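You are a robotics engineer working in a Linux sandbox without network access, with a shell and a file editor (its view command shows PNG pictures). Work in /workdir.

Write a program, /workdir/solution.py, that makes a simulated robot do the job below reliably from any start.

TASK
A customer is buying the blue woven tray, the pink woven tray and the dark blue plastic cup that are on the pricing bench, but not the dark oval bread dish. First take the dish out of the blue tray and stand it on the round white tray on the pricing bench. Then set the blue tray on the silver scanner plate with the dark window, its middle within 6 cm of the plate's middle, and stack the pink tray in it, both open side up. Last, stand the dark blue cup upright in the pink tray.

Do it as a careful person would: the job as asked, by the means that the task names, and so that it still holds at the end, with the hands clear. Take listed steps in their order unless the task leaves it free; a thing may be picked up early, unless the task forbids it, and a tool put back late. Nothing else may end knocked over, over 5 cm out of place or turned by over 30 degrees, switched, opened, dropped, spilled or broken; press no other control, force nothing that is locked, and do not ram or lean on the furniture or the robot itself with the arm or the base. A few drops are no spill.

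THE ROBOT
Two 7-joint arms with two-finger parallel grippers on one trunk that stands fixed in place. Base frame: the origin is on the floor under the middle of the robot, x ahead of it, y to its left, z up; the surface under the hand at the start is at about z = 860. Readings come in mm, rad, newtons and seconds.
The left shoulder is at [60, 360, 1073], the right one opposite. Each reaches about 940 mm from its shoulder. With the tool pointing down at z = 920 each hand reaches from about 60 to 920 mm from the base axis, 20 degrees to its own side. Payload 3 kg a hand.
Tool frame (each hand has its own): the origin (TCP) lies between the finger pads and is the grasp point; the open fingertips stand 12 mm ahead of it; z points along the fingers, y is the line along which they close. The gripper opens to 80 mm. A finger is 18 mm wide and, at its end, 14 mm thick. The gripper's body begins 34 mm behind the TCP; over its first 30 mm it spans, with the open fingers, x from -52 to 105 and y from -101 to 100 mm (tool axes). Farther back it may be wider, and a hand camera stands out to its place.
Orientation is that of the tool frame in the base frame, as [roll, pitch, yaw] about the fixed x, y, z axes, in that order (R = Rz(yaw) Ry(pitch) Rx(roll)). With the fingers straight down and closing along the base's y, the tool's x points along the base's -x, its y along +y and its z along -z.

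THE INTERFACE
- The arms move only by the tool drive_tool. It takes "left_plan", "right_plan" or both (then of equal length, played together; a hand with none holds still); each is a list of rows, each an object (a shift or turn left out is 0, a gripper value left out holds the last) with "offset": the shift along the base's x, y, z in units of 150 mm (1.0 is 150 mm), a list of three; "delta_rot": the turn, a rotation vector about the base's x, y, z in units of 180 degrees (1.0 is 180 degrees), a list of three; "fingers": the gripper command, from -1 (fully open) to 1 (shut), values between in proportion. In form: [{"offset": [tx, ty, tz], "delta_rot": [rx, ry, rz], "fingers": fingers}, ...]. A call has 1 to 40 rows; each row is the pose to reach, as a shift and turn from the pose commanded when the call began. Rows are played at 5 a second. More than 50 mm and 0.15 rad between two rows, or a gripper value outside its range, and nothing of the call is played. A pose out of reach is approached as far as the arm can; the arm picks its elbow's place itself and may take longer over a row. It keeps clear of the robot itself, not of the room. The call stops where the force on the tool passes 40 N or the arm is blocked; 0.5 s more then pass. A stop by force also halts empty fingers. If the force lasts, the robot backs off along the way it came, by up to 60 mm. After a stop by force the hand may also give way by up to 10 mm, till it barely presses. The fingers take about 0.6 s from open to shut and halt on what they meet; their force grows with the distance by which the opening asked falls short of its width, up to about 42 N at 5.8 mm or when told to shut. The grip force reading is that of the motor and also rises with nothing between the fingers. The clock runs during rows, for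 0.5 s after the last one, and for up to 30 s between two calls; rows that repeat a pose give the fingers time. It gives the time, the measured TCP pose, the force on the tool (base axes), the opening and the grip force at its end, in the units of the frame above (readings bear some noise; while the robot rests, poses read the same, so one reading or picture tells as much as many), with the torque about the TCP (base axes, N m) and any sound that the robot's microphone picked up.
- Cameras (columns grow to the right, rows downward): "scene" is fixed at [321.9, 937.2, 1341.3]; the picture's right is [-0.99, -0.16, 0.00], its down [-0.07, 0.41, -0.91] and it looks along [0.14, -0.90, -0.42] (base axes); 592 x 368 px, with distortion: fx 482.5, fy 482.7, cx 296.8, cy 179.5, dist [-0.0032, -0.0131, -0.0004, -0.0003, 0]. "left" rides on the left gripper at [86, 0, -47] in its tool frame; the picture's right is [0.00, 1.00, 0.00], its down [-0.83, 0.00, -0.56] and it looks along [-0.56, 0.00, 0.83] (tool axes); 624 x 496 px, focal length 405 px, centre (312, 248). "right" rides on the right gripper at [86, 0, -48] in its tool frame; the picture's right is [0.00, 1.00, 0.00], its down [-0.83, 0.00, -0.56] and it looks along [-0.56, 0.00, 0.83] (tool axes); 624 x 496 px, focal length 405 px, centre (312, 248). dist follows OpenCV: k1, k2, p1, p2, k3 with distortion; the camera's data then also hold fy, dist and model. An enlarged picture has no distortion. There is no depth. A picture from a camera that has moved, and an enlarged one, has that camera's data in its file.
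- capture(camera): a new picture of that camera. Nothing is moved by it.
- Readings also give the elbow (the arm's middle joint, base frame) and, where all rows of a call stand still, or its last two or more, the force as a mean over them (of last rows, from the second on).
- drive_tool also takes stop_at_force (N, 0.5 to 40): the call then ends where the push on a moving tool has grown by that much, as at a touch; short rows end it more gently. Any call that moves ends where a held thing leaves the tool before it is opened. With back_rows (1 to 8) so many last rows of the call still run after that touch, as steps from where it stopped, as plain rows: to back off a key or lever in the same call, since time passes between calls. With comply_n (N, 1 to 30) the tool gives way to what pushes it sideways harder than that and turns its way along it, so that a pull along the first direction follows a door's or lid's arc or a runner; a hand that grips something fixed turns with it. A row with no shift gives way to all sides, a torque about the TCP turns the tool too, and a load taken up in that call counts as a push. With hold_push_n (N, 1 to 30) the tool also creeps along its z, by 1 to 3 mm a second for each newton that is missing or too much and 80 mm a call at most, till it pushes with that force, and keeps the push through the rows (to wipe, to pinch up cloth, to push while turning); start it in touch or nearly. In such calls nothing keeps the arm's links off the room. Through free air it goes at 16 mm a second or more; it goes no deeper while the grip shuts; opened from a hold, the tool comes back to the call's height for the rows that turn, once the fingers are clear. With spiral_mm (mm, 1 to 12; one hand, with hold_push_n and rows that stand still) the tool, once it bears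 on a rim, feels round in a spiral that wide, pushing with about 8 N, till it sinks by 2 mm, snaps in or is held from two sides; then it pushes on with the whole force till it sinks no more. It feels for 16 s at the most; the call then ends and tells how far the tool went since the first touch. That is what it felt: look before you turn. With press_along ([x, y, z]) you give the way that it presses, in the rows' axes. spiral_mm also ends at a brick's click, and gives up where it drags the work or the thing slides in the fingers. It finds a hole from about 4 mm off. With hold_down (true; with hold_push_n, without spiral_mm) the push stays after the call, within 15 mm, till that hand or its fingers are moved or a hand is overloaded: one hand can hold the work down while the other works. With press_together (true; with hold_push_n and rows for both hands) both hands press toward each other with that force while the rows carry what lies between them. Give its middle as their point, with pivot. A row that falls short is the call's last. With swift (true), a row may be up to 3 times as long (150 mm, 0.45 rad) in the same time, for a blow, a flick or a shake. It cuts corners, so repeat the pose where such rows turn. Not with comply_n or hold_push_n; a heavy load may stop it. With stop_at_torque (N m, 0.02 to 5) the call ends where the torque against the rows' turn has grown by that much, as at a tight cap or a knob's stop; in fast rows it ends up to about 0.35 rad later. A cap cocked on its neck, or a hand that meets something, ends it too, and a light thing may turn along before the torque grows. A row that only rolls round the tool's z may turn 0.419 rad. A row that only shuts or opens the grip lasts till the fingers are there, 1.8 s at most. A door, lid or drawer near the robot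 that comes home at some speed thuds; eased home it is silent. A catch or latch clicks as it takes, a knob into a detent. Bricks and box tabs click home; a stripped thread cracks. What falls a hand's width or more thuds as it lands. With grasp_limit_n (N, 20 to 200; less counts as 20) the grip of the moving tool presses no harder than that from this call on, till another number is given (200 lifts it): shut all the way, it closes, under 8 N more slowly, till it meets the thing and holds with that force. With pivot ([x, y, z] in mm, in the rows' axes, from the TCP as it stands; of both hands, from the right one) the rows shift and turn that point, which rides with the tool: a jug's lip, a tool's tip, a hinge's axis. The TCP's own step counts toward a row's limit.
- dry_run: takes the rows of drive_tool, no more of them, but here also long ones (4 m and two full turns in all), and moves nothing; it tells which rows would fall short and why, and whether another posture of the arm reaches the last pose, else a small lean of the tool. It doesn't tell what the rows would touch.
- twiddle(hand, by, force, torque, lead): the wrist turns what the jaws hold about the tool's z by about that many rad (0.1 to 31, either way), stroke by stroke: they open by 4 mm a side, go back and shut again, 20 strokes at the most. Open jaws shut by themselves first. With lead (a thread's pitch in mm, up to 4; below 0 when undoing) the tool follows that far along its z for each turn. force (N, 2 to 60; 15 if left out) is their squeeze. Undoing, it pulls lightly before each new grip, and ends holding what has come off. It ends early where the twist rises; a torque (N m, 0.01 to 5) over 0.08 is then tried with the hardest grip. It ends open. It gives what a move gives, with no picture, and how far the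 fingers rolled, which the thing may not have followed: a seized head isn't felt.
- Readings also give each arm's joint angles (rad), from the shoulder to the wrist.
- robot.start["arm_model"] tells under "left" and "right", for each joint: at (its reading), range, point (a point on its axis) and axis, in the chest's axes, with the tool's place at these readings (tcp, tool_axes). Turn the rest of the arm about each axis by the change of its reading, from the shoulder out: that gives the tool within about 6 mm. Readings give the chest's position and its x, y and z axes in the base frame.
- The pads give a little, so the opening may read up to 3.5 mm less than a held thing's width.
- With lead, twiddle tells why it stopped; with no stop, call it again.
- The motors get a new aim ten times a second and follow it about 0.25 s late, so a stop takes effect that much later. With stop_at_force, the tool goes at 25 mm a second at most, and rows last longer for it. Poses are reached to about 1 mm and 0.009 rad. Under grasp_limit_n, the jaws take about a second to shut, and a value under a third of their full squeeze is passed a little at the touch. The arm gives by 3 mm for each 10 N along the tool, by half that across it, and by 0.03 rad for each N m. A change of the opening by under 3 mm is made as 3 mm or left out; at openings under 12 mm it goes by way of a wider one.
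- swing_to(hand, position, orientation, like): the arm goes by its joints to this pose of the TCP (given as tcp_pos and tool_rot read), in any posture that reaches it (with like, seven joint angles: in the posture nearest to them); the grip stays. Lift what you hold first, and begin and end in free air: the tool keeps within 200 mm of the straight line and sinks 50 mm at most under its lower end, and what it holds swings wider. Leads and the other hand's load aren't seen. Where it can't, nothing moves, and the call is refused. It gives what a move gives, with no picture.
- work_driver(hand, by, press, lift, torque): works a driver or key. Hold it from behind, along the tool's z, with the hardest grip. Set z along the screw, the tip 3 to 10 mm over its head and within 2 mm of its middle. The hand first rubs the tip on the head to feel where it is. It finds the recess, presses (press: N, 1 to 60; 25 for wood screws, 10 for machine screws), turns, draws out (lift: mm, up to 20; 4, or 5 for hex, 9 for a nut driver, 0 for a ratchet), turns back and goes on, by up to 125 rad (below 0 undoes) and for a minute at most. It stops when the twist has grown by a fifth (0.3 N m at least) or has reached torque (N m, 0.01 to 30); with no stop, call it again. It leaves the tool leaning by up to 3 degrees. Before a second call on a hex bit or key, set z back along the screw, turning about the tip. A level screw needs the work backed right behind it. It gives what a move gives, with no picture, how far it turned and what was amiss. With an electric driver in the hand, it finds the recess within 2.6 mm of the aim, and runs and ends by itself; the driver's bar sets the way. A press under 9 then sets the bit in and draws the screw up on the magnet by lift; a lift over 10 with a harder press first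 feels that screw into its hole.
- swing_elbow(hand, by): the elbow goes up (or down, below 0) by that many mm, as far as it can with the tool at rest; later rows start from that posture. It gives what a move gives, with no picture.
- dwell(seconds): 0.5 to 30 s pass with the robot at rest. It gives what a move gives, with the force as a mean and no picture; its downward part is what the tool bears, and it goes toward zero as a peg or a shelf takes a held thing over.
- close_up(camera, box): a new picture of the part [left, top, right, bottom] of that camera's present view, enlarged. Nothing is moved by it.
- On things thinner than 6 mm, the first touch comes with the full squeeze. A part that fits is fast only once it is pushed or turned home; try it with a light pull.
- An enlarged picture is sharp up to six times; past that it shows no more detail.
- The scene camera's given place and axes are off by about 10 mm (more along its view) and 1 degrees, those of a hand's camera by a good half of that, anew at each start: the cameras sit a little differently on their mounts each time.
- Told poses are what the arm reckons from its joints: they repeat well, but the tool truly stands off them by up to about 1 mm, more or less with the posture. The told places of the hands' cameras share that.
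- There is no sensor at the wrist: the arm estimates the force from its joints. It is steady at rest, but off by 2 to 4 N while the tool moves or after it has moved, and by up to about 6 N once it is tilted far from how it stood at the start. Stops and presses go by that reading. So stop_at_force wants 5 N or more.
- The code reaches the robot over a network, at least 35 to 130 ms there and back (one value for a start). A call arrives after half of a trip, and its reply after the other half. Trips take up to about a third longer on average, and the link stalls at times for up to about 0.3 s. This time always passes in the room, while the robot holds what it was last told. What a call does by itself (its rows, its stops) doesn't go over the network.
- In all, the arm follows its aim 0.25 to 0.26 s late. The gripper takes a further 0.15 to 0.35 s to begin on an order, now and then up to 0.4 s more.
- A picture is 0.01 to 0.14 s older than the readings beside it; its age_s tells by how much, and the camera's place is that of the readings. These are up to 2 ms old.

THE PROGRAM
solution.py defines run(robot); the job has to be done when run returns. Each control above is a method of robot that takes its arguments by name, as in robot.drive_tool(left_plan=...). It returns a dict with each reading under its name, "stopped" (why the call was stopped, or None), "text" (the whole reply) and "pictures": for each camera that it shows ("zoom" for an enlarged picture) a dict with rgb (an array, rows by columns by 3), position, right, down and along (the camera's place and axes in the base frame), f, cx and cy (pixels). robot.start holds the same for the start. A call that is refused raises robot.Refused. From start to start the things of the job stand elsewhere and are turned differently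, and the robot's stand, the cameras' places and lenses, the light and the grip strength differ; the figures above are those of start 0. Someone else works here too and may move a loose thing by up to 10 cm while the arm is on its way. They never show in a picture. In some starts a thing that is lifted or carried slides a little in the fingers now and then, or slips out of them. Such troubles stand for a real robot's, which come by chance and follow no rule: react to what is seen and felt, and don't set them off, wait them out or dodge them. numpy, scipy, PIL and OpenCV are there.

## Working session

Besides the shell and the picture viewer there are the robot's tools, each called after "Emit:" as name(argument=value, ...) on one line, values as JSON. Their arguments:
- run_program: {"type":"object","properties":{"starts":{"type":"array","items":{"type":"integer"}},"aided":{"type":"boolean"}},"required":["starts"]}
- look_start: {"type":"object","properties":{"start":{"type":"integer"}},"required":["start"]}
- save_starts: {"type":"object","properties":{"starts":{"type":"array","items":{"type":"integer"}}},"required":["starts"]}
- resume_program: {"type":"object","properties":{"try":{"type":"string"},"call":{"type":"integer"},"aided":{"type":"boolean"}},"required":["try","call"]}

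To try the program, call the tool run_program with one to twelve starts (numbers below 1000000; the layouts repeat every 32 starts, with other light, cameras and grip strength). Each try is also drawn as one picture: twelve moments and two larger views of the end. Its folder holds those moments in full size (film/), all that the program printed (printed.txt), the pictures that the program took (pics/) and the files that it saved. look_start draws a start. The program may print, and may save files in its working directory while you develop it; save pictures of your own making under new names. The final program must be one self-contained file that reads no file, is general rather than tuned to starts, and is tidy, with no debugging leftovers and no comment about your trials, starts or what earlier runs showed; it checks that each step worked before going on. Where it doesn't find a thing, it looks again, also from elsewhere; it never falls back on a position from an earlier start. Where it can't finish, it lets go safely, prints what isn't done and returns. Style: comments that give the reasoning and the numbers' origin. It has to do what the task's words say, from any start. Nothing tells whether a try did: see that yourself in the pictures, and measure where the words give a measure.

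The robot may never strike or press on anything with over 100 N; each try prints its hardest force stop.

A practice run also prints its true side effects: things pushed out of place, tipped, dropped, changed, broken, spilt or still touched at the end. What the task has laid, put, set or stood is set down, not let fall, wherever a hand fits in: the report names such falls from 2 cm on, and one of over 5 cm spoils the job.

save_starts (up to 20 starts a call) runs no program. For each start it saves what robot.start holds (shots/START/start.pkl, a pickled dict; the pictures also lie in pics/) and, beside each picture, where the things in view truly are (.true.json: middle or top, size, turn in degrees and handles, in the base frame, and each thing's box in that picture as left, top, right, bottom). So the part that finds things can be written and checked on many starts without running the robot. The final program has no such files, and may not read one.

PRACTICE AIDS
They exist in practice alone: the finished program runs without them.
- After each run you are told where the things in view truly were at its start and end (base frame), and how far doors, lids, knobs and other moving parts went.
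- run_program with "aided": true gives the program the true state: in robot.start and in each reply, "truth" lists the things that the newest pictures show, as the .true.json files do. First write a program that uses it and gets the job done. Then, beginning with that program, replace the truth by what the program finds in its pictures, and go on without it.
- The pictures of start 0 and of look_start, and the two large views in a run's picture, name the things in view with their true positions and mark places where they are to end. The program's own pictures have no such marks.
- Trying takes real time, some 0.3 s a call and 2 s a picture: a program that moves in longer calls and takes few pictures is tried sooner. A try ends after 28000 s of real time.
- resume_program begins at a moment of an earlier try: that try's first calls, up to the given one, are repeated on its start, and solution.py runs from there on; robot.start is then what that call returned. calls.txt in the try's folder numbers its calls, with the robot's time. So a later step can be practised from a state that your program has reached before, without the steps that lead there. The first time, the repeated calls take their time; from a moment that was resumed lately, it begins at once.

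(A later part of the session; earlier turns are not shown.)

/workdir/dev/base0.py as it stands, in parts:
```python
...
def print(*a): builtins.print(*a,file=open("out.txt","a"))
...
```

View /workdir/view/a.png

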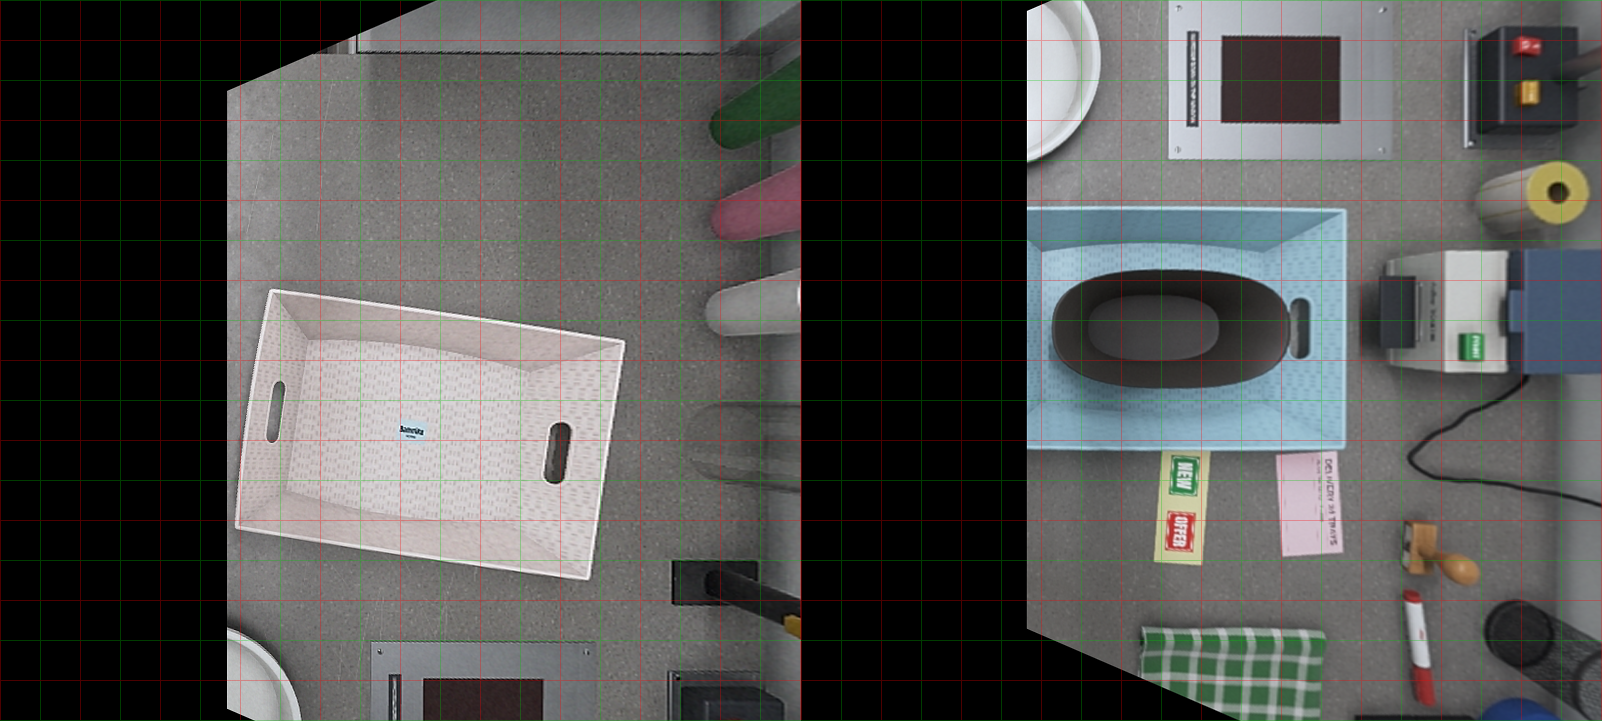

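```bash
cd /workdir
cd dev; cat > p1_geom.py <<'E'
"""Dish onto the round tray, blue tray onto the scanner plate, pink tray into it, cup into that.

The hand cameras are calibrated on the plate's window and then find every thing by fitting its
known outline to the pictures. The job is a loop: survey the bench, take the first step that is
not done, plan a clear grip and path for it, carry it out. A thing that was moved or has slipped
is simply found again by the next survey. All things are open vessels, so all are held alike, by
pinching the wall under the rim.

Lengths are in mm, angles in degrees, poses are 4 x 4 matrices in the base frame.
"""
import itertools
from dataclasses import dataclass, field

import cv2
import numpy as np
from scipy.optimize import least_squares
from scipy.spatial import cKDTree
from scipy.spatial.transform import Rotation

BENCH = 860.0       # given with the robot's description
PLATE_TOP = 862.0   # the scanner plate is a 2 mm sheet on the bench
UP = np.array([0.0, 0.0, 1.0])


# ---------------------------------------------------------------- poses

def make_pose(position=(0, 0, 0), rotation=np.eye(3)):
    pose = np.eye(4)
    pose[:3, :3], pose[:3, 3] = rotation, position
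    return pose


def turn(axis, degrees):
    return Rotation.from_euler(axis, degrees, degrees=True).as_matrix()


def level_pose(x, y, z, yaw):
    return make_pose((x, y, z), turn("z", yaw))


def shifted(pose, offset):
    return make_pose(pose[:3, 3] + offset, pose[:3, :3])


def nudged(pose, step, about):
    """The pose shifted by step[:3] and turned by the rotation vector step[3:] (rad) round a point."""
    rotation = Rotation.from_rotvec(step[3:]).as_matrix()
    return make_pose(about + rotation @ (pose[:3, 3] - about) + step[:3], rotation @ pose[:3, :3])


def place(pose, points):
    return np.asarray(points) @ pose[:3, :3].T + pose[:3, 3]


def unit(vector):
    return vector / np.linalg.norm(vector, axis=-1, keepdims=True)


def heading(vector):
    return np.degrees(np.arctan2(vector[1], vector[0]))


def direction(degrees):
    return turn("z", degrees)[:, 0]


def wrap(degrees, period=360.0):
    return (degrees + period / 2) % period - period / 2


def yaw_of(pose):
    return heading(pose[:3, 0])


def tilt_of(pose):
    return np.degrees(np.arccos(np.clip(pose[2, 2], -1, 1)))


def apart(a, b):
    """Distance between two poses, seen from above."""
    return np.linalg.norm(a[:2, 3] - b[:2, 3])


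def rotation_between(a, b):
    return Rotation.from_matrix(b[:3, :3] @ a[:3, :3].T).as_rotvec()


def blend(a, b, share):
    step = np.r_[b[:3, 3] - a[:3, 3], rotation_between(a, b)]
    return nudged(a, share * step, a[:3, 3])


# ---------------------------------------------------------------- the things

def oval(half_x, half_y, z, power=2.0, count=120):
    angle = np.linspace(0, 2 * np.pi, count, endpoint=False)
    ray = np.c_[np.cos(angle), np.sin(angle)]
    ray /= (np.abs(ray) ** power).sum(1, keepdims=True) ** (1 / power)
    return np.c_[ray * (half_x, half_y), np.full(count, z)]


def oblong(corner, middle, z, counts=(48, 72)):
    """A rectangle whose sides bulge from the half sizes at a corner to those at mid-side."""
    across, along = ((np.arange(n) + 0.5) * 2 / n - 1 for n in counts)
    end = np.c_[middle[0] + (corner[0] - middle[0]) * across ** 2, corner[1] * across]
    side = np.c_[-corner[0] * along, middle[1] + (corner[1] - middle[1]) * along ** 2]
    ring = np.vstack([end, side, -end, -side])
    return np.c_[ring, np.full(len(ring), z)]


def thin_out(points, spacing):
    return points[np.unique(np.round(points / spacing), axis=0, return_index=True)[1]]


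@dataclass
class Shape:
    """An open vessel in its own frame: origin in the middle of its foot, x along its length."""
    label: str
    rim: np.ndarray         # outer edge of the rim, anticlockwise
    foot: np.ndarray        # edge of the floor, point for point under the rim
    colour: tuple           # RGB weights under which it is brighter than what surrounds it
    contrast: float         # its usual step in that colour, as a share of the local brightness
    period: float           # turn after which it looks the same; 0 if it is round
    floor: float = 0.0      # height of the floor's upper face
    wall: float = 0.0       # outward lean of the wall where it is pinched
    pinch: tuple = (0, 0)   # distance out and height of the pinch, 10 mm down the wall from the rim
    skin: np.ndarray = field(init=False)

    def __post_init__(self):
        walls = [self.foot + share * (self.rim - self.foot) for share in np.linspace(1, 0, 22)]
        floor = [self.foot * share for share in np.linspace(1, 0, 30)]
        self.skin = thin_out(np.vstack(walls + floor), 6.0)
        self.height = self.rim[0, 2]
        self.radius = np.linalg.norm(self.rim[:, :2], axis=1).max()

    def middle(self, pose):
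        """Middle of the opening."""
        return place(pose, self.height * UP)


def woven_tray(label, colour, contrast):
    return Shape(label, oblong((200.0, 135.0), (203.0, 137.0), 61.0),
                 oblong((140.0, 96.0), (140.0, 108.0), 0.0), colour, contrast, 180,
                 floor=4.0, wall=26.0, pinch=(130.5, 54.0))


# Sizes and colour steps are measured on rectified pictures of the things themselves.
SHAPES = {
    "round": Shape("round white tray", oval(127, 127, 30.0), oval(100, 100, 0),
                   (1 / 3, 1 / 3, 1 / 3), 0.40, 0, floor=3.0),
    "blue": woven_tray("blue tray", (-1, 0.5, 0.5), 0.30),
    "pink": woven_tray("pink tray", (1, 0, 0), 0.40),
    "dish": Shape("bread dish", oval(132, 65.5, 66.0, 2.6), oval(83, 43, 0, 2.6),
                  (-1 / 3, -1 / 3, -1 / 3), 0.70, 180, wall=30.0, pinch=(60.0, 59.0)),
    "cup": Shape("dark blue cup", oval(36.5, 36.5, 99.0, count=48), oval(27, 27, 0, count=48),
                 (-1, 0, 1), 0.70, 0, wall=5.5, pinch=(34.5, 89.0)),
}
WINDOW = Shape("scanner window", oblong((75, 55), (75, 55), 0.0, (24, 32)),
               oblong((75, 55), (75, 55), 0.0, (24, 32)), (0, -0.5, -0.5), 0.80, 180)
E
cat > p2_vision.py <<'E'


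# ---------------------------------------------------------------- pictures

class View:
    """One picture with its camera's pose. `mount` is the correction found by calibration."""

    def __init__(self, picture, mount=np.zeros(6)):
        self.rgb = cv2.GaussianBlur(picture["rgb"].astype(np.float32), (0, 0), 0.7)
        self.f = picture["f"]
        self.centre = np.array([picture["cx"], picture["cy"]]) - 0.5
        axes = np.c_[picture["right"], picture["down"], picture["along"]]
        self.told = make_pose(picture["position"], Rotation.from_matrix(axes).as_matrix())
        self.covered = np.zeros(self.rgb.shape[:2], np.uint8)
        self.correct(mount)

    def correct(self, mount):
        self.pose = self.told @ make_pose(mount[:3], Rotation.from_rotvec(mount[3:]).as_matrix())

    def local(self, points):
        return (points - self.pose[:3, 3]) @ self.pose[:3, :3]

    def project(self, points):
        """Pixels of base-frame points; what lies behind the camera lands far outside."""
        local = self.local(points)
        pixels = local[..., :2] / np.maximum(local[..., 2:], 1.0) * self.f + self.centre
        return np.where(local[..., 2:] > 20, pixels, -1e4)

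    def cover(self, mask, points):
        """Mark the silhouette of a convex body."""
        points = points[self.local(points)[:, 2] > 20]
        if len(points) > 2:
            pixels = np.clip(self.project(points), -1e4, 1e4).astype(np.int32)
            cv2.fillConvexPoly(mask, cv2.convexHull(pixels), 1)

    def mask(self, bodies):
        """Where the robot or one of these bodies is in the way, widened for the edges' blur."""
        mask = self.covered.copy()
        for points in bodies:
            self.cover(mask, points)
        mask[[0, -1]] = mask[:, [0, -1]] = 1
        return cv2.dilate(mask, np.ones((7, 7), np.uint8))

    def sample(self, pixels):
        pixels = pixels.astype(np.float32)
        return cv2.remap(self.rgb, pixels[..., 0], pixels[..., 1], cv2.INTER_LINEAR,
                         borderMode=cv2.BORDER_REPLICATE)


def is_open(mask, pixels):
    column = np.clip(np.rint(pixels[..., 0]), 0, mask.shape[1] - 1).astype(int)
    row = np.clip(np.rint(pixels[..., 1]), 0, mask.shape[0] - 1).astype(int)
    return mask[row, column] == 0


def colour_step(shape, inside, outside):
    """How much more like the thing one colour is than another; 1 for its usual edge.

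    Dividing by the brightness makes this the same under any exposure and in shadow."""
    brightness = (inside + outside).mean(-1) / 2 + 10
    return (inside - outside) @ np.float32(shape.colour) / brightness / shape.contrast


def outline(view, shape, pose):
    """Base-frame points along a thing's outline in a view, in order.

    A flared vessel hides its walls under its rim; the tall cup shows its flanks and foot too."""
    rim = place(pose, shape.rim)
    if shape.height < shape.radius:
        return rim
    points = np.vstack([rim, place(pose, shape.foot)])
    hull = points[cv2.convexHull(view.project(points).astype(np.float32), returnPoints=False)[:, 0]]
    hull = np.vstack([hull, hull[:1]])
    along = np.r_[0, np.cumsum(np.linalg.norm(np.diff(hull, axis=0), axis=1))]
    stops = np.linspace(0, along[-1], 80, endpoint=False)
    return np.stack([np.interp(stops, along, column) for column in hull.T], 1)


def outline_pixels(view, mask, shape, pose):
    """The outline's points that are in plain view: (points, pixels, outward normals, their share)."""
    points = outline(view, shape, pose)
    tangent = unit(np.roll(points, -1, 0) - np.roll(points, 1, 0) + 1e-9)
    pixels = view.project(points)
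    normal = unit((view.project(points + 0.5 * tangent) - pixels)[:, ::-1] * (1, -1) + 1e-9)
    inward = view.project(points + 0.005 * (points.mean(0) - points)) - pixels
    normal *= -np.sign((normal * inward).sum(1, keepdims=True))
    shown = is_open(mask, pixels)
    return points[shown], pixels[shown], normal[shown], shown.mean()


def match_edges(view, shape, pixels, normal, reach):
    """Offset (px) from each pixel along its normal to the thing's edge, and whether one is there."""
    offsets = np.arange(-reach - 2.0, reach + 2.1, 0.5)
    line = pixels[:, None] + offsets[:, None] * normal[:, None]
    along = normal[:, None, ::-1] * (1, -1)
    profile = sum(view.sample(line + aside * along) for aside in (-1.5, 0, 1.5)) / 3
    # The edge is placed by the plain difference, which blur does not bias towards the dark side.
    inside, outside, offsets = profile[:, :-6], profile[:, 6:], offsets[3:-3]
    slope = (inside - outside) @ np.float32(shape.colour)
    best = (slope * (1 - 0.4 * (offsets / reach) ** 2))[:, 1:-1].argmax(1) + 1
    rows = np.arange(len(pixels))
    before, peak, after = (slope[rows, best + k] for k in (-1, 0, 1))
    fine = np.clip((after - before) / np.maximum(2 * peak - before - after, 1e-3) / 2, -1, 1)
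    strong = colour_step(shape, inside[rows, best], outside[rows, best]) > 0.3
    return offsets[best] + 0.5 * fine, strong


@dataclass
class Fit:
    pose: np.ndarray
    shown: float     # share of the outline in plain view, in the view that shows most
    support: float   # share of the outline in view that lies on an edge of the right colour


# How far (mm, mm, mm, rad, rad, rad) a fit may take a thing from its first guess.
STANDING = np.array([60, 60, 0.01, 1e-4, 1e-4, 0.5])
ANY_POSE = np.array([60, 60, 40, 0.3, 0.3, 0.5])


def fit_outline(sights, shape, pose, freedom, reaches=(9, 6, 4, 3, 3)):
    """Move a pose until the outline lies on the edges in all sights, each a (view, mask)."""
    moved = np.zeros(6)
    freedom = freedom * (1, 1, 1, 1, 1, 1 if shape.period else 1e-4)
    for reach in reaches:
        about = shape.middle(pose)
        rows, misses, shown, on_edge = [np.zeros((0, 6))], [np.zeros(0)], 0.0, [np.zeros(0)]
        for view, mask in sights:
            points, pixels, normal, share = outline_pixels(view, mask, shape, pose)
            if len(points) < 5:
                continue
            miss, strong = match_edges(view, shape, pixels, normal, reach)
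            local = view.local(points)
            scale = view.f / local[:, 2]
            by_local = np.c_[normal, -(normal * local[:, :2]).sum(1) / local[:, 2]] * scale[:, None]
            by_point = by_local @ view.pose[:3, :3].T
            # An edge is good to about 0.6 px, the modelled shape to about 0.8 mm.
            noise = np.hypot(0.6, 0.8 * scale)
            rows.append((np.c_[by_point, np.cross(points - about, by_point)] / noise[:, None])[strong])
            misses.append((miss / noise)[strong])
            on_edge.append(strong & (np.abs(miss) < 2 * noise))
            shown = max(shown, share)
        rows, misses, on_edge = np.vstack(rows), np.concatenate(misses), np.concatenate(on_edge)
        step = np.zeros(6)
        for _ in range(4):
            # Stray edges are weighted down; neighbours err alike, so ten points count as one.
            weight = 0.1 / (1 + ((misses - rows @ step) / (0.4 * reach)) ** 2) ** 2
            step = np.linalg.solve(rows.T @ (rows * weight[:, None]) + np.diag(freedom ** -2.0),
                                   rows.T @ (weight * misses) - moved / freedom ** 2)
        moved += step
        pose = nudged(pose, step, about)
    return Fit(pose, shown, on_edge.mean() if len(on_edge) else 0.0)


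def standing_guesses(sights, shape, foot_z, area, count=3):
    """The likeliest poses of a thing that stands upright with its middle in an area (x0, y0, x1, y1).

    The pictures are rectified at the rim's height, and the rim is slid and turned over them."""
    cell, gap, ways = 4.0, 2, 24
    border = int(shape.radius / cell) + 2
    xs, ys = (np.arange(low - border * cell, high + (border + 1) * cell, cell)
              for low, high in (area[::2], area[1::2]))
    plane = np.stack(np.meshgrid(xs, ys, [foot_z + shape.height], indexing="ij"), -1)[:, :, 0]
    votes = np.full((ways,) + plane.shape[:2], np.nan, np.float32)
    for view, mask in sights:
        pixels = view.project(plane)
        flat = cv2.GaussianBlur(view.sample(pixels), (0, 0), 0.6)
        hidden = ~is_open(mask, pixels)
        for way in range(ways):
            dx, dy = gap * direction(way * 360 / ways)[:2]
            inside, outside = (cv2.warpAffine(flat, np.float32([[1, 0, s * dy], [0, 1, s * dx]]),
                                              flat.shape[1::-1], borderMode=cv2.BORDER_REPLICATE)
                               for s in (1, -1))
            vote = np.clip(colour_step(shape, inside, outside) / 0.7, -0.3, 1)
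            votes[way] = np.fmax(votes[way], np.where(hidden, np.nan, vote))
    votes = np.nan_to_num(votes, nan=0.25)  # what no camera sees speaks only a little for a pose

    skip = len(shape.rim) // 48
    rim = shape.rim[skip // 2::skip]
    facing = heading((np.roll(shape.rim, -1, 0) - np.roll(shape.rim, 1, 0))[skip // 2::skip].T) - 90
    # Turn in steps that move the rim's far points by two cells.
    yaws = np.arange(0, shape.period or 1, np.degrees(2 * cell / shape.radius))
    size = (len(xs) - 2 * border, len(ys) - 2 * border)
    best, best_yaw = np.full(size, -1.0), np.zeros(size)
    for yaw in yaws:
        cells = np.rint(rim @ turn("z", yaw).T / cell).astype(int)[:, :2] + border
        way = np.rint((facing + yaw) * ways / 360).astype(int) % ways
        score = sum(votes[w, i:i + size[0], j:j + size[1]] for w, (i, j) in zip(way, cells)) / len(rim)
        best_yaw[score > best] = yaw
        best = np.maximum(best, score)
    guesses = []
    for _ in range(count):
        i, j = np.unravel_index(best.argmax(), size)
        guesses.append(level_pose(xs[i + border], ys[j + border], foot_z, best_yaw[i, j]))
        best[max(i - 6, 0):i + 7, max(j - 6, 0):j + 7] = -1
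    return guesses


def calibrate(views, window):
    """The camera's error on its mount and the window's pose, from views of the fixed window.

    Seen with the hand turned, the mount's error turns along while the window stays put."""
    edges = []
    for view in views:
        sight = (view, view.mask([]))
        pose = fit_outline([sight], WINDOW, window, ANY_POSE, (16, 9, 6, 4, 3)).pose
        points, pixels, normal, _ = outline_pixels(*sight, WINDOW, pose)
        miss, strong = match_edges(view, WINDOW, pixels, normal, 3)
        good = strong & (np.abs(miss) < 1.5)
        edges.append((place(np.linalg.inv(pose), points[good]),
                      (pixels + miss[:, None] * normal)[good], normal[good]))

    def window_at(unknown):
        return level_pose(*(window[:2, 3] + unknown[6:8]), PLATE_TOP, yaw_of(window) + unknown[8])

    def misses(unknown):
        # Expected sizes: mount 4 mm and 0.007 rad an axis, edge bias 0.3 px, each arm pose 0.5 mm.
        parts = [unknown[:3] / 4, unknown[3:6] / 0.007, unknown[9:10] / 0.3, unknown[10:] / 0.5]
        for view, slack, (points, pixels, normal) in zip(views, unknown[10:].reshape(-1, 3), edges):
            view.correct(unknown[:6])
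            seen = view.project(place(window_at(unknown), points) + slack)
            parts.append((((seen - pixels) * normal).sum(1) + unknown[9]) / 0.5)
        return np.concatenate(parts)

    found = least_squares(misses, np.zeros(10 + 3 * len(views)), x_scale="jac", loss="soft_l1", f_scale=3)
    return found.x[:6], window_at(found.x)
E
cat > t2.py <<'E'
exec(open('p1_geom.py').read()+open('p2_vision.py').read())
import pickle,time
np.set_printoptions(precision=2,suppress=True,linewidth=200)
L=pickle.load(open('../runs/003_start0/log.pkl','rb'))
def show(n,f): print(n,f.pose[:3,3],round(yaw_of(f.pose),2),round(tilt_of(f.pose),2),round(f.shown,2),round(f.support,2))
VS=[]
for ids,cal in (((0,1,2,3),(0,3)),((4,5,6,7),(4,5,7))):
    vs=[View(L[i]['pic']) for i in cal]
    s=[(v,v.mask([])) for v in vs[:1]]
    t=time.time(); g=standing_guesses(s,WINDOW,PLATE_TOP,(400,-400,1000,300)); print(time.time()-t)
    fs=[fit_outline(s,WINDOW,p,STANDING) for p in g]
    for f in fs: show('win',f)
    m,w=calibrate(vs,fs[0].pose); print(m[:3],np.degrees(m[3:]),w[:3,3],yaw_of(w))
    VS+=[View(L[i]['pic'],m) for i in ids]
for v in VS: v.covered[400:,:150]=1; v.covered[400:,460:]=1
for n,z in (('round',860),('blue',860),('pink',860),('dish',864),('cup',860)):
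    s=[(v,v.mask([])) for v in (VS[1],VS[5])]
    t=time.time(); g=standing_guesses(s,SHAPES[n],z,(200,-700,950,700)); print(time.time()-t)
    fs=[fit_outline(s,SHAPES[n],p,STANDING) for p in g]
    for f in fs: show(n,f)
    for i,v in enumerate(VS):
        f=fit_outline([(v,v.mask([]))],SHAPES[n],fs[0].pose,ANY_POSE)
        if f.shown>.6: show('    free %d'%i,f)
E
python3 t2.py
```

```text
0.06430792808532715
win [712.09 -51.23 862.  ] -0.27 0.0 1.0 1.0
win [679.39 -51.14 862.  ] -0.14 0.0 1.0 0.68
win [995.92 -67.62 862.  ] 81.27 0.0 1.0 0.38
[ 3.35 -1.87 -1.32] [ 0.09 -0.3  -0.17] [709.74 -52.95 862.  ] -0.22573662479618442
0.05497384071350098
win [708.62 -49.94 862.  ] -0.36 0.0 1.0 1.0
win [665.78 -49.67 862.  ] -0.24 0.0 1.0 0.63
win [ 851.58 -369.31  862.  ] 83.16 0.0 1.0 0.25
[-15.24  -8.96 -15.85] [-1.74  0.42  0.59] [726.03 -47.83 862.  ] -0.13634327013719894
0.1728968620300293
round [356.26 -47.16 860.  ] -0.0 0.0 0.57 0.47
round [337.58 -47.67 860.  ] 0.0 0.0 0.51 0.22
round [693.74 -62.73 860.  ] 0.0 0.0 0.78 0.15
    free 3 [350.35 -42.04 862.7 ] -0.0 0.85 0.75 1.0
    free 7 [359.81 -49.38 879.26] -0.0 2.09 0.8 1.0
0.2799208164215088
blue [ 549.91 -375.53  860.  ] -1.04 0.0 1.0 0.5
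blue [ 599.05 -370.55  860.  ] 1.45 0.0 1.0 0.21
blue [ 502.24 -374.48  860.  ] 178.61 0.0 1.0 0.31
    free 3 [ 546.26 -362.69  861.11] -0.24 0.53 0.76 0.97
    free 4 [ 545.68 -368.32  874.01] -0.53 1.7 0.72 1.0
    free 5 [ 553.63 -370.39  877.19] -0.71 1.27 1.0 1.0
    free 6 [ 544.41 -367.34  862.74] -0.33 1.57 0.7 0.7
0.2737090587615967
pink [614.15 312.01 860.  ] 171.74 0.0 1.0 1.0
pink [552.25 321.59 860.  ] 172.09 0.0 1.0 0.51
pink [656.49 306.15 860.  ] 171.56 0.0 1.0 0.59
    free 0 [611.08 312.29 863.03] 171.6 0.21 1.0 1.0
    free 1 [613.83 312.11 862.67] 171.71 0.39 1.0 1.0
    free 7 [618.69 332.27 864.7 ] 171.52 1.38 0.82 0.54
0.203125
dish [ 551.24 -373.96  864.  ] -2.37 0.0 1.0 0.55
dish [ 591.3  -373.06  864.  ] 4.44 0.0 1.0 0.34
dish [ 510.75 -370.59  864.  ] 172.28 0.0 1.0 0.3
    free 3 [ 545.93 -359.88  868.67] -1.17 1.37 0.72 0.95
    free 4 [ 548.26 -368.99  877.42] -0.34 1.25 1.0 1.0
    free 5 [ 553.29 -370.98  881.87] -0.83 0.66 1.0 1.0
    free 6 [ 539.52 -362.94  876.13] -0.52 1.86 0.89 1.0
0.12007021903991699
cup [305.86 179.24 860.  ] -0.0 0.0 1.0 0.72
cup [ 538.41 -472.2   860.  ] -0.0 0.0 1.0 0.29
cup [ 569.16 -473.7   860.  ] -0.0 0.0 1.0 0.28
    free 1 [309.26 182.85 873.55] -0.0 0.49 0.94 0.95
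    free 7 [315.39 168.9  888.3 ] 0.05 0.53 0.65 1.0
```

```bash
cd /workdir/dev; cat > p3_arms.py <<'E'


# ---------------------------------------------------------------- the arms

HANDS = ("left", "right")
OTHER = {"left": "right", "right": "left"}
SIDE = {"left": 1, "right": -1}
SHOULDER = {hand: np.array([60.0, 360.0 * SIDE[hand], 1073.0]) for hand in HANDS}
WRIST = (0, 0, -207.0)   # the wrist's middle in the tool frame, from the arm model
CAMERA = make_pose((86, 0, -47.5), turn("y", -34.1) @ turn("z", 90))   # right, down, along

# Steps per row (mm, rad): the drive allows 50 and 0.15; a thing held by its rim is swung gently.
BRISK, GENTLE, SLOW = (46.0, 0.135), (26.0, 0.075), (12.0, 0.05)


def box_corners(low, high):
    return np.array(list(itertools.product(*zip(low, high))), float)


def box_skin(low, high, spacing=8.0):
    axes = [np.linspace(a, b, int(np.ceil((b - a) / spacing)) + 1) for a, b in zip(low, high)]
    points = np.stack(np.meshgrid(*axes), -1).reshape(-1, 3)
    return points[((points == low) | (points == high)).any(1)]


# Boxes in the tool frame: the gripper's body as described, its camera, and the wrist behind both.
HAND_BOXES = (((-52, -101, -104), (34, 101, -34)), ((34, -24, -104), (105, 24, -34)),
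              ((-75, -75, -280), (75, 75, -104)))
HAND_SKIN = np.vstack([box_skin(*box, spacing) for box, spacing in zip(HAND_BOXES, (8, 8, 15))])


def fingers(opening, margin=0.0):
    """Corners of both fingers in the tool frame; they thicken from 14 mm towards the body."""
    inner = opening / 2 - margin
    corners = [(x * (9 + margin), y, z) for x in (-1, 1)
               for z, thick in ((12 + margin, 14), (-34, 28)) for y in (inner, inner + thick + 2 * margin)]
    return [np.array(corners) * (1, side, 1) for side in (-1, 1)]


def hand_skin(opening):
    shares = np.linspace(0, 1, 8)[:, None, None]
    shanks = [tip + shares * (root - tip) for corners in fingers(opening)
              for tip, root in [(corners[corners[:, 2] > 0], corners[corners[:, 2] < 0])]]
    return np.vstack([HAND_SKIN] + [shank.reshape(-1, 3) for shank in shanks])


def wrist_twist(hand, pose):
    """Roughly how far the last joint is from the middle of its range, which ends at 164 degrees.

    In the middle, the camera is turned 45 degrees from facing the shoulder."""
    arm = heading(place(pose, WRIST) - SHOULDER[hand])
    return wrap(heading(-pose[:3, 0]) - arm + 45 * SIDE[hand])


def turn_needed(hand, a, b):
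    """The turn about the vertical from tool pose a to b, the way round that the wrist allows."""
    arm = [heading(place(pose, WRIST) - SHOULDER[hand]) for pose in (a, b)]
    return wrist_twist(hand, b) - wrist_twist(hand, a) + wrap(arm[1] - arm[0])


def within_reach(hand, pose):
    """A quick test; the dry run has the last word. The arm is straight at about 805 mm."""
    stretch = np.linalg.norm(place(pose, WRIST) - SHOULDER[hand])
    return 270 < stretch < 785 and abs(wrist_twist(hand, pose)) < 150


def densify(hand, start, keys, pace):
    """Poses from the start through all key poses, no farther apart than the pace."""
    poses = []
    for a, b in zip([start] + keys, keys):
        swing = turn_needed(hand, a, b)
        unswung = make_pose(b[:3, 3], turn("z", -swing) @ b[:3, :3])
        angle = np.hypot(np.radians(swing), np.linalg.norm(rotation_between(a, unswung)))
        count = int(max(np.linalg.norm(b[:3, 3] - a[:3, 3]) / pace[0], angle / pace[1])) + 1
        for share in np.arange(1, count + 1) / count:
            pose = blend(a, unswung, share)
            poses.append(make_pose(pose[:3, 3], turn("z", share * swing) @ pose[:3, :3]))
    return poses


def plan_rows(start, poses):
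    """Rows for drive_tool. A rotation vector is continued past half a turn instead of flipping."""
    rows, last = [], np.zeros(3)
    for pose in poses:
        vector = rotation_between(start, pose)
        if np.linalg.norm(vector - last) > np.pi:
            vector = vector - 2 * np.pi * unit(vector + 1e-9)
        last = vector
        rows.append({"offset": ((pose[:3, 3] - start[:3, 3]) / 150).tolist(),
                     "delta_rot": (vector / np.pi).tolist()})
    return rows


def looking_at(eye, target, facing):
    """The tool pose whose camera looks from the eye at the target, the fingers towards `facing`."""
    along = unit(np.asarray(target, float) - eye)
    down = unit(np.cross(along, direction(facing + 90)))
    return make_pose(eye, np.c_[np.cross(down, along), down, along]) @ np.linalg.inv(CAMERA)


class Arms:
    """Absolute moves, grips and calibrated pictures on top of the robot's calls."""

    def __init__(self, robot):
        self.robot = robot
        self.reading = robot.start
        self.aim = {hand: self.measured(hand) for hand in HANDS}
        self.mount = {hand: np.zeros(6) for hand in HANDS}

    def measured(self, hand):
        rotation = Rotation.from_euler("xyz", self.reading[hand + "_tool_rot"]).as_matrix()
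        return make_pose(self.reading[hand + "_tcp_pos"], rotation)

    def opening(self, hand):
        return self.reading[hand + "_opening"]

    def holds(self, hand):
        """Shut on nothing the fingers read 0; on the thinnest wall, a tray's, about 2 mm."""
        return 0.7 < self.opening(hand) < 15

    def play(self, paths, opening=None, **options):
        """Play a list of poses for each hand given. True if nothing stopped or held back an arm."""
        length = max(map(len, paths.values()))
        paths = {hand: poses + poses[-1:] * (length - len(poses)) for hand, poses in paths.items()}
        calls = -(-length // 40)
        for part in np.array_split(np.arange(length), calls):
            plans = {hand + "_plan": plan_rows(self.aim[hand], [poses[i] for i in part])
                     for hand, poses in paths.items()}
            if opening is not None:
                for row in itertools.chain(*plans.values()):
                    row["fingers"] = 1 - opening / 40
            self.reading = self.robot.drive_tool(**plans, **options)
            # Rows count from the commanded pose, which a load hardly shifts but a stop resets.
            self.aim.update({hand: poses[part[-1]] for hand, poses in paths.items()})
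            short = [hand for hand in paths if self.reading["stopped"] or self.astray(hand)]
            for hand in short:
                self.aim[hand] = self.measured(hand)
            if short:
                return False
        return True

    def astray(self, hand):
        """Further from the aim than the arm gives under the loads of this job."""
        aim, pose = self.aim[hand], self.measured(hand)
        return (np.linalg.norm(aim[:3, 3] - pose[:3, 3]) > 9
                or np.linalg.norm(rotation_between(aim, pose)) > 0.09)

    def move(self, hand, keys, pace=BRISK, **options):
        return self.move_both({hand: keys}, pace, **options)

    def move_both(self, keys, pace=BRISK, **options):
        """Go through key poses; the last is held for one row, so that a picture is not blurred."""
        paths = {hand: densify(hand, self.aim[hand], poses + poses[-1:], pace)
                 for hand, poses in keys.items()}
        return self.play(paths, **options)

    def set_fingers(self, hand, opening):
        return self.play({hand: [self.aim[hand]] * 3}, opening)

    def can_follow(self, hand, keys):
        rows = plan_rows(self.aim[hand], densify(hand, self.aim[hand], keys, (600, 1.0)))
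        try:
            reply = self.robot.dry_run(**{hand + "_plan": rows})
        except self.robot.Refused:
            return False
        return "fall short" not in reply["text"]

    def look(self, hand):
        """A picture from a hand's camera, with the fingers and the other arm masked."""
        view = View(self.robot.capture(camera=hand)["pictures"][hand], self.mount[hand])
        for side in HANDS:
            for corners in fingers(self.opening(side), margin=4):
                view.cover(view.covered, place(self.measured(side), corners))
        other = self.measured(OTHER[hand])
        for box in HAND_BOXES:
            view.cover(view.covered, place(other, box_corners(*box)))
        joints = (place(other, WRIST), self.reading[OTHER[hand] + "_elbow"])
        link = box_corners((-70,) * 3, (70,) * 3)
        view.cover(view.covered, np.vstack([link + joint for joint in joints]))
        return view
E
cat > devlog.py <<'E'


# ======== dev logging
import builtins, pickle, traceback, time as _time
np.set_printoptions(precision=1, suppress=True, linewidth=200)
def log(*a): builtins.print(*a, file=open("out.txt", "a"))
def P(T): return "(%.1f %.1f %.1f y%.1f t%.1f)" % (*T[:3, 3], yaw_of(T), tilt_of(T))
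SHOTS = []
class Spy:
    def __init__(s, r): s.r = r; s.start = r.start; s.Refused = r.Refused; s.n = 0; s.truth = None; s.last = r.start
    def __getattr__(s, k):
        f = getattr(s.r, k)
        def g(**kw):
            s.n += 1
            try: x = f(**kw)
            except Exception as e:
                log("  REFUSED", k, e); raise
            if k == "drive_tool":
                s.last = x
                for h in HANDS:
                    if h + "_plan" in kw:
                        log("  #%d t%.1f %s n%d" % (s.n, x["time_s"], h[0], len(kw[h + "_plan"])), x[h + "_tcp_pos"], "F", x[h + "_contact_force"], "op", x[h + "_opening"], x[h + "_gripper_force"], (x["stopped"] or "")[:110], *[l for l in x["text"].split("\n") if "sound" in l or "heard" in l or "short" in l])
            elif k == "dry_run": log("  #%d dry" % s.n, x["text"][:170])
            elif k == "capture":
                s.truth = x.get("truth")
                SHOTS.append(dict(n=s.n, cam=kw["camera"], pic=x["pictures"][kw["camera"]], truth=s.truth, read={a: b for a, b in s.last.items() if a not in ("pictures", "text", "truth")}))
            return x
        return g
_run = run
def run(robot):
    t = _time.process_time()
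    try: _run(Spy(robot))
    except Exception:
        log(traceback.format_exc()); raise
    finally:
        log("cpu", _time.process_time() - t); pickle.dump(SHOTS, open("shots.pkl", "wb"))
E
cat > e3.py <<'E'
def run(robot):
    arms=Arms(robot)
    plate=np.array([t['top'] for t in robot.start['truth'] if t['name']=='scanner plate'][0])
    def over(h):
        eye=np.array([plate[0]-310,plate[1]+(400 if h=='left' else -200),1470]); return looking_at(eye,eye+(128,0,-600),0)
    arms.move_both({h:[over(h)] for h in HANDS})
    for h in HANDS: arms.look(h)
    for h in HANDS[::-1]:
        s=SIDE[h]; b=heading(plate-SHOULDER[h])
        if h=='left': arms.move('right',[looking_at(np.array([400,-450,1400.]),plate,30)])
        for back,up,da,roll in ((260,420,0,0),(150,230,0,0),(150,230,0,-s*70),(150,230,0,s*60),(230,330,0,-s*150),(230,330,-s*35,-s*35),(230,330,s*25,s*25)):
            eye=plate-back*direction(b+da)+up*UP
            T=looking_at(eye,plate,b+da)
            T=nudged(T,np.r_[0,0,0,-np.radians(roll-da)*unit(plate-eye)],eye)
            log(h,back,up,roll,P(T),within_reach(h,T),wrist_twist(h,T))
            if arms.can_follow(h,[T]):
                arms.move(h,[T]); arms.look(h); log('   off',arms.measured(h)[:3,3]-T[:3,3],np.degrees(rotation_between(T,arms.measured(h))))
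        arms.move(h,[over(h)])
E
cat p1_geom.py p2_vision.py p3_arms.py e3.py devlog.py > ../solution.py; python3 -c "
exec(open('../solution.py').read()); print(CAMERA.round(3))"
```

```text
[[  0.   -0.8  -0.6  86. ]
 [  1.    0.    0.    0. ]
 [  0.   -0.6   0.8 -47.5]
 [  0.    0.    0.    1. ]]
```

Emit:
run_program(starts=[4,20,13], aided=true)

```text
start 4: the program crashed; ended at 14 s after 17 calls; force stops 0; side effects: none; picture: runs/006_start4/film.png
truly, at the start (base frame, mm): bread dish middle [550.0, -410.0, 898.0], turned 0.0 degrees; round tray middle [413.0, -110.0, 876.0], turned 85.0 degrees; woven tray middle [550.0, -410.0, 891.0], turned -90.0 degrees; scanner plate top [710.0, -100.0, 862.0], turned -90.0 degrees; woven tray middle [681.0, 353.0, 891.0], turned -157.0 degrees; plastic cup middle [370.0, 90.0, 910.0], turned -179.0 degrees; new tray top [681.0, 353.0, 864.0], turned -157.0 degrees; print key middle [863.0, -428.0, 949.0], slid to -0.0 (shut 0.0, open 3.0); barcode scanner trigger middle [956.0, 75.0, 985.0], turned to -0.0 degrees (shut 0.0, open 12.0); promotion sticker middle [592.0, -595.0, 861.0], turned -94.0 degrees; lid middle [1005.0, 250.0, 1027.0], turned -80.0 degrees; barcode scanner middle [990.0, 75.0, 956.0], turned -90.0 degrees
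truly, at the end (base frame, mm): bread dish middle [550.0, -410.0, 898.0], turned 0.0 degrees; round tray middle [413.0, -110.0, 876.0], turned 85.0 degrees; woven tray middle [550.0, -410.0, 891.0], turned -90.0 degrees; scanner plate top [710.0, -100.0, 862.0], turned -90.0 degrees; woven tray middle [681.0, 353.0, 891.0], turned -157.0 degrees; plastic cup middle [370.0, 90.0, 910.0], turned -179.0 degrees; new tray top [681.0, 353.0, 864.0], turned -157.0 degrees; print key middle [863.0, -428.0, 949.0], slid to -0.0 (shut 0.0, open 3.0); clear key middle [975.0, -135.0, 900.0], slid to -0.0 (shut 0.0, open 3.0); price checker switch middle [975.0, -80.0, 900.0], turned to 12.0 degrees (shut -12.0, open 12.0); ticket printer middle [915.0, -390.0, 902.0], turned -90.0 degrees; label roll middle [990.0, -255.0, 890.0], turned -90.0 degrees; printer lid middle [966.0, -390.0, 958.0], turned to -0.0 degrees (shut 0.0, open 95.0); barcode scanner trigger middle [956.0, 75.0, 985.0], turned to -0.0 degrees (shut 0.0, open 12.0); barcode scanner middle [990.0, 75.0, 956.0], turned -90.0 degrees
truly, parts that move: print key slides from 0 (shut) to 3 (open) mm: -0 at the start, -0 to -0 on the way, -0 at the end; barcode scanner trigger turns from 0 (shut) to 12 (open) degrees: -0 at the start, -0 to -0 on the way, -0 at the end; clear key slides from 0 (shut) to 3 (open) mm: -0 at the start, -0 to -0 on the way, -0 at the end; price checker switch turns from -12 (shut) to 12 (open) degrees: 12 at the start, 12 to 12 on the way, 12 at the end; printer lid turns from 0 (shut) to 95 (open) degrees: -0 at the start, -0 to -0 on the way, -0 at the end
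Traceback (most recent call last):
  File "solution.py", line 614, in run
    try: _run(Spy(robot))
         ~~~~^^^^^^^^^^^^
  File "solution.py", line 581, in run
    arms.move(h,[T]); arms.look(h); log('   off',arms.measured(h)[:3,3]-T[:3,3],np.degrees(rotation_between(T,arms.measured(h))))
    ~~~~~~~~~^^^^^^^
  File "solution.py", line 533, in move
    return self.move_both({hand: keys}, pace, **options)
           ~~~~~~~~~~~~~~^^^^^^^^^^^^^^^^^^^^^^^^^^^^^^^
  File "solution.py", line 539, in move_both
    return self.play(paths, **options)
           ~~~~~~~~~^^^^^^^^^^^^^^^^^^
  File "solution.py", line 516, in play
    self.reading = self.robot.drive_tool(**plans, **options)
                   ~~~~~~~~~~~~~~~~~~~~~^^^^^^^^^^^^^^^^^^^^
  File "solution.py", line 597, in g
    try: x = f(**kw)
             ~^^^^^^
Refused: row 1 steps farther than a row can; nothing moved

start 20: the program crashed; ended at 15 s after 17 calls; force stops 0; side effects: none; picture: runs/006_start20/film.png
truly, at the start (base frame, mm): bread dish middle [600.0, -460.0, 898.0], turned 0.0 degrees; round tray middle [429.0, -158.0, 876.0], turned 92.0 degrees; woven tray middle [600.0, -460.0, 891.0], turned -90.0 degrees; scanner plate top [760.0, -150.0, 862.0], turned -90.0 degrees; woven tray middle [674.0, 374.0, 891.0], turned -147.0 degrees; plastic cup middle [419.0, 75.0, 910.0], turned -177.0 degrees; new tray top [674.0, 374.0, 864.0], turned -147.0 degrees; barcode scanner trigger middle [1006.0, 25.0, 985.0], turned to -0.0 degrees (shut 0.0, open 12.0); barcode scanner middle [1040.0, 25.0, 956.0], turned -90.0 degrees; promotion sticker middle [642.0, -645.0, 861.0], turned -94.0 degrees; lid middle [1055.0, 200.0, 1027.0], turned -80.0 degrees; print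 key middle [913.0, -478.0, 949.0], slid to -0.0 (shut 0.0, open 3.0); backing card middle [640.0, -680.0, 860.0], turned -94.0 degrees
truly, at the end (base frame, mm): bread dish middle [600.0, -460.0, 898.0], turned 0.0 degrees; round tray middle [429.0, -158.0, 876.0], turned 92.0 degrees; woven tray middle [600.0, -460.0, 891.0], turned -90.0 degrees; scanner plate top [760.0, -150.0, 862.0], turned -90.0 degrees; woven tray middle [674.0, 374.0, 891.0], turned -147.0 degrees; plastic cup middle [419.0, 75.0, 910.0], turned -177.0 degrees; new tray top [674.0, 374.0, 864.0], turned -147.0 degrees; print key middle [913.0, -478.0, 949.0], slid to -0.0 (shut 0.0, open 3.0); clear key middle [1025.0, -185.0, 900.0], slid to -0.0 (shut 0.0, open 3.0); price checker switch middle [1025.0, -130.0, 900.0], turned to 12.0 degrees (shut -12.0, open 12.0); ticket printer middle [965.0, -440.0, 902.0], turned -90.0 degrees; label roll middle [1040.0, -305.0, 890.0], turned -90.0 degrees; barcode scanner trigger middle [1006.0, 25.0, 985.0], turned to -0.0 degrees (shut 0.0, open 12.0); printer lid middle [1016.0, -440.0, 958.0], turned to -0.0 degrees (shut 0.0, open 95.0); barcode scanner middle [1040.0, 25.0, 956.0], turned -90.0 degrees
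truly, parts that move: barcode scanner trigger turns from 0 (shut) to 12 (open) degrees: -0 at the start, -0 to -0 on the way, -0 at the end; print key slides from 0 (shut) to 3 (open) mm: -0 at the start, -0 to -0 on the way, -0 at the end; clear key slides from 0 (shut) to 3 (open) mm: -0 at the start, -0 to -0 on the way, -0 at the end; price checker switch turns from -12 (shut) to 12 (open) degrees: 12 at the start, 12 to 12 on the way, 12 at the end; printer lid turns from 0 (shut) to 95 (open) degrees: -0 at the start, -0 to -0 on the way, -0 at the end
Traceback (most recent call last):
  File "solution.py", line 614, in run
    try: _run(Spy(robot))
         ~~~~^^^^^^^^^^^^
  File "solution.py", line 581, in run
    arms.move(h,[T]); arms.look(h); log('   off',arms.measured(h)[:3,3]-T[:3,3],np.degrees(rotation_between(T,arms.measured(h))))
    ~~~~~~~~~^^^^^^^
  File "solution.py", line 533, in move
    return self.move_both({hand: keys}, pace, **options)
           ~~~~~~~~~~~~~~^^^^^^^^^^^^^^^^^^^^^^^^^^^^^^^
  File "solution.py", line 539, in move_both
    return self.play(paths, **options)
           ~~~~~~~~~^^^^^^^^^^^^^^^^^^
  File "solution.py", line 516, in play
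    self.reading = self.robot.drive_tool(**plans, **options)
                   ~~~~~~~~~~~~~~~~~~~~~^^^^^^^^^^^^^^^^^^^^
  File "solution.py", line 597, in g
    try: x = f(**kw)
             ~^^^^^^
Refused: row 1 steps farther than a row can; nothing moved

start 13: the program crashed; ended at 13 s after 17 calls; force stops 0; side effects: none; picture: runs/006_start13/film.png
truly, at the start (base frame, mm): bread dish middle [500.0, -410.0, 898.0], turned 0.0 degrees; round tray middle [423.0, -101.0, 877.0], turned 75.0 degrees; woven tray middle [500.0, -410.0, 891.0], turned -90.0 degrees; scanner plate top [660.0, -100.0, 862.0], turned -90.0 degrees; woven tray middle [482.0, 441.0, 891.0], turned 114.0 degrees; plastic cup middle [286.0, 147.0, 910.0], turned 59.0 degrees; new tray top [482.0, 441.0, 864.0], turned 114.0 degrees; print key middle [813.0, -428.0, 949.0], slid to -0.0 (shut 0.0, open 3.0); barcode scanner trigger middle [906.0, 75.0, 985.0], turned to -0.0 degrees (shut 0.0, open 12.0); barcode scanner middle [940.0, 75.0, 956.0], turned -90.0 degrees; lid middle [955.0, 250.0, 1027.0], turned -80.0 degrees; ticket printer middle [865.0, -390.0, 902.0], turned -90.0 degrees; printer lid middle [916.0, -390.0, 958.0], turned to -0.0 degrees (shut 0.0, open 95.0); label roll middle [904.0, -390.0, 910.0], turned -90.0 degrees; glass storage jar middle [955.0, 250.0, 942.0], turned -80.0 degrees; delivery docket middle [700.0, -630.0, 860.0], turned -86.0 degrees
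truly, at the end (base frame, mm): bread dish middle [500.0, -410.0, 898.0], turned 0.0 degrees; round tray middle [423.0, -101.0, 877.0], turned 75.0 degrees; woven tray middle [500.0, -410.0, 891.0], turned -90.0 degrees; scanner plate top [660.0, -100.0, 862.0], turned -90.0 degrees; woven tray middle [482.0, 441.0, 891.0], turned 114.0 degrees; plastic cup middle [286.0, 147.0, 910.0], turned 59.0 degrees; new tray top [482.0, 441.0, 864.0], turned 114.0 degrees; clear key middle [925.0, -135.0, 900.0], slid to -0.0 (shut 0.0, open 3.0); price checker switch middle [925.0, -80.0, 900.0], turned to 12.0 degrees (shut -12.0, open 12.0); ticket printer middle [865.0, -390.0, 902.0], turned -90.0 degrees; label roll middle [940.0, -255.0, 890.0], turned -90.0 degrees; printer lid middle [916.0, -390.0, 958.0], turned to -0.0 degrees (shut 0.0, open 95.0); barcode scanner trigger middle [906.0, 75.0, 985.0], turned to -0.0 degrees (shut 0.0, open 12.0); barcode scanner middle [940.0, 75.0, 956.0], turned -90.0 degrees
truly, parts that move: print key slides from 0 (shut) to 3 (open) mm: -0 at the start, -0 to -0 on the way, -0 at the end; barcode scanner trigger turns from 0 (shut) to 12 (open) degrees: -0 at the start, -0 to -0 on the way, -0 at the end; printer lid turns from 0 (shut) to 95 (open) degrees: -0 at the start, -0 to -0 on the way, -0 at the end; clear key slides from 0 (shut) to 3 (open) mm: -0 at the start, -0 to -0 on the way, -0 at the end; price checker switch turns from -12 (shut) to 12 (open) degrees: 12 at the start, 12 to 12 on the way, 12 at the end
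Traceback (most recent call last):
  File "solution.py", line 614, in run
    try: _run(Spy(robot))
         ~~~~^^^^^^^^^^^^
  File "solution.py", line 581, in run
    arms.move(h,[T]); arms.look(h); log('   off',arms.measured(h)[:3,3]-T[:3,3],np.degrees(rotation_between(T,arms.measured(h))))
    ~~~~~~~~~^^^^^^^
  File "solution.py", line 533, in move
    return self.move_both({hand: keys}, pace, **options)
           ~~~~~~~~~~~~~~^^^^^^^^^^^^^^^^^^^^^^^^^^^^^^^
  File "solution.py", line 539, in move_both
    return self.play(paths, **options)
           ~~~~~~~~~^^^^^^^^^^^^^^^^^^
  File "solution.py", line 516, in play
    self.reading = self.robot.drive_tool(**plans, **options)
                   ~~~~~~~~~~~~~~~~~~~~~^^^^^^^^^^^^^^^^^^^^
  File "solution.py", line 597, in g
    try: x = f(**kw)
             ~^^^^^^
Refused: row 1 steps farther than a row can; nothing moved
```

```bash
cd /workdir/runs; head -24 006_start4/out.txt | cut -c1-200
```

```text
  #1 t2.0 l n7 [461.8, 300.9, 1393.3] F [2.9, 0.2, -1.2] op 80.0 0.1 
  #1 t2.0 r n7 [461.6, -299.6, 1393.2] F [-0.2, -0.8, -1.2] op 80.0 0.0 
right 260 420 0 (546.6 -165.4 1231.0 y-158.2 t177.7) True -45.0
  #4 dry every row is in reach
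  #5 t4.4 r n6 [546.2, -165.0, 1230.5] F [0.7, -2.3, 1.2] op 80.0 0.1 
   off [-0.4  0.4 -0.5] [ 0.1 -0.   0.1]
right 150 230 0 (649.8 -124.1 1043.0 y-158.2 t179.0) True -45.0
  #7 dry every row is in reach
  #8 t6.5 r n6 [650.3, -123.9, 1041.7] F [0.7, -0.8, -1.3] op 80.0 0.1 
   off [ 0.5  0.2 -1.3] [-0.2  0.2  0. ]
right 150 230 70 (611.4 -94.3 1027.0 y-103.1 t143.0) True -5.272003391006962
  #10 dry every row is in reach
  #11 t9.5 r n10 [611.3, -93.9, 1027.4] F [0.6, -2.0, -0.6] op 80.0 0.1 
   off [-0.1  0.4  0.4] [-0.   0.1 -0.1]
right 150 230 -60 (646.8 -166.9 1030.8 y154.1 t147.9) True -78.99706580254397
  #13 dry every row is in reach
  #14 t13.9 r n17 [646.8, -167.5, 1030.9] F [0.5, -0.1, -3.3] op 80.0 0.0 
   off [-0.  -0.6  0.1] [-0.  -0.1 -0.2]
right 230 330 150 (505.2 -157.9 1098.1 y-35.3 t113.7) True 63.27500037067739
  #16 dry every row is in reach
  REFUSED drive_tool row 1 steps farther than a row can; nothing moved
Traceback (most recent call last):
  File "solution.py", line 614, in run
    try: _run(Spy(robot))
```

```bash
cd /workdir/dev; python3 - <<'E'
s=open('p3_arms.py').read()
s=s.replace("angle = np.hypot(np.radians(swing), np.linalg.norm(rotation_between(a, unswung)))","rest = rotation_between(a, unswung)\n        angle = np.hypot(np.radians(swing) + rest[2], np.linalg.norm(rest[:2]))")
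open('p3_arms.py','w').write(s)
s=open('e3.py').read()
s=s.replace("(230,330,0,-s*150),","").replace("(230,330,s*25,s*25)","(230,330,s*25,s*25),(230,330,0,-s*70),(230,330,0,s*60)")
open('e3.py','w').write(s)
E
cat p1_geom.py p2_vision.py p3_arms.py e3.py devlog.py > ../solution.py; python3 - <<'E'
exec(open('/workdir/solution.py').read())
rng=np.random.default_rng(0); w=0
for k in range(500):
    a,b=[make_pose(rng.uniform((300,-300,900),(700,500,1400)),Rotation.from_rotvec(np.r_[rng.normal(0,.5,2),0]).as_matrix()@turn('z',rng.uniform(-180,180))@np.diag([-1.,1,-1])) for _ in 'ab']
    ps=[a]+densify('left',a,[b],BRISK)
    w=max(w,max(np.linalg.norm(rotation_between(p,q)) for p,q in zip(ps,ps[1:])))
    assert np.allclose(ps[-1],b)
print(w)
E
```

```text
0.1349934469538635
```

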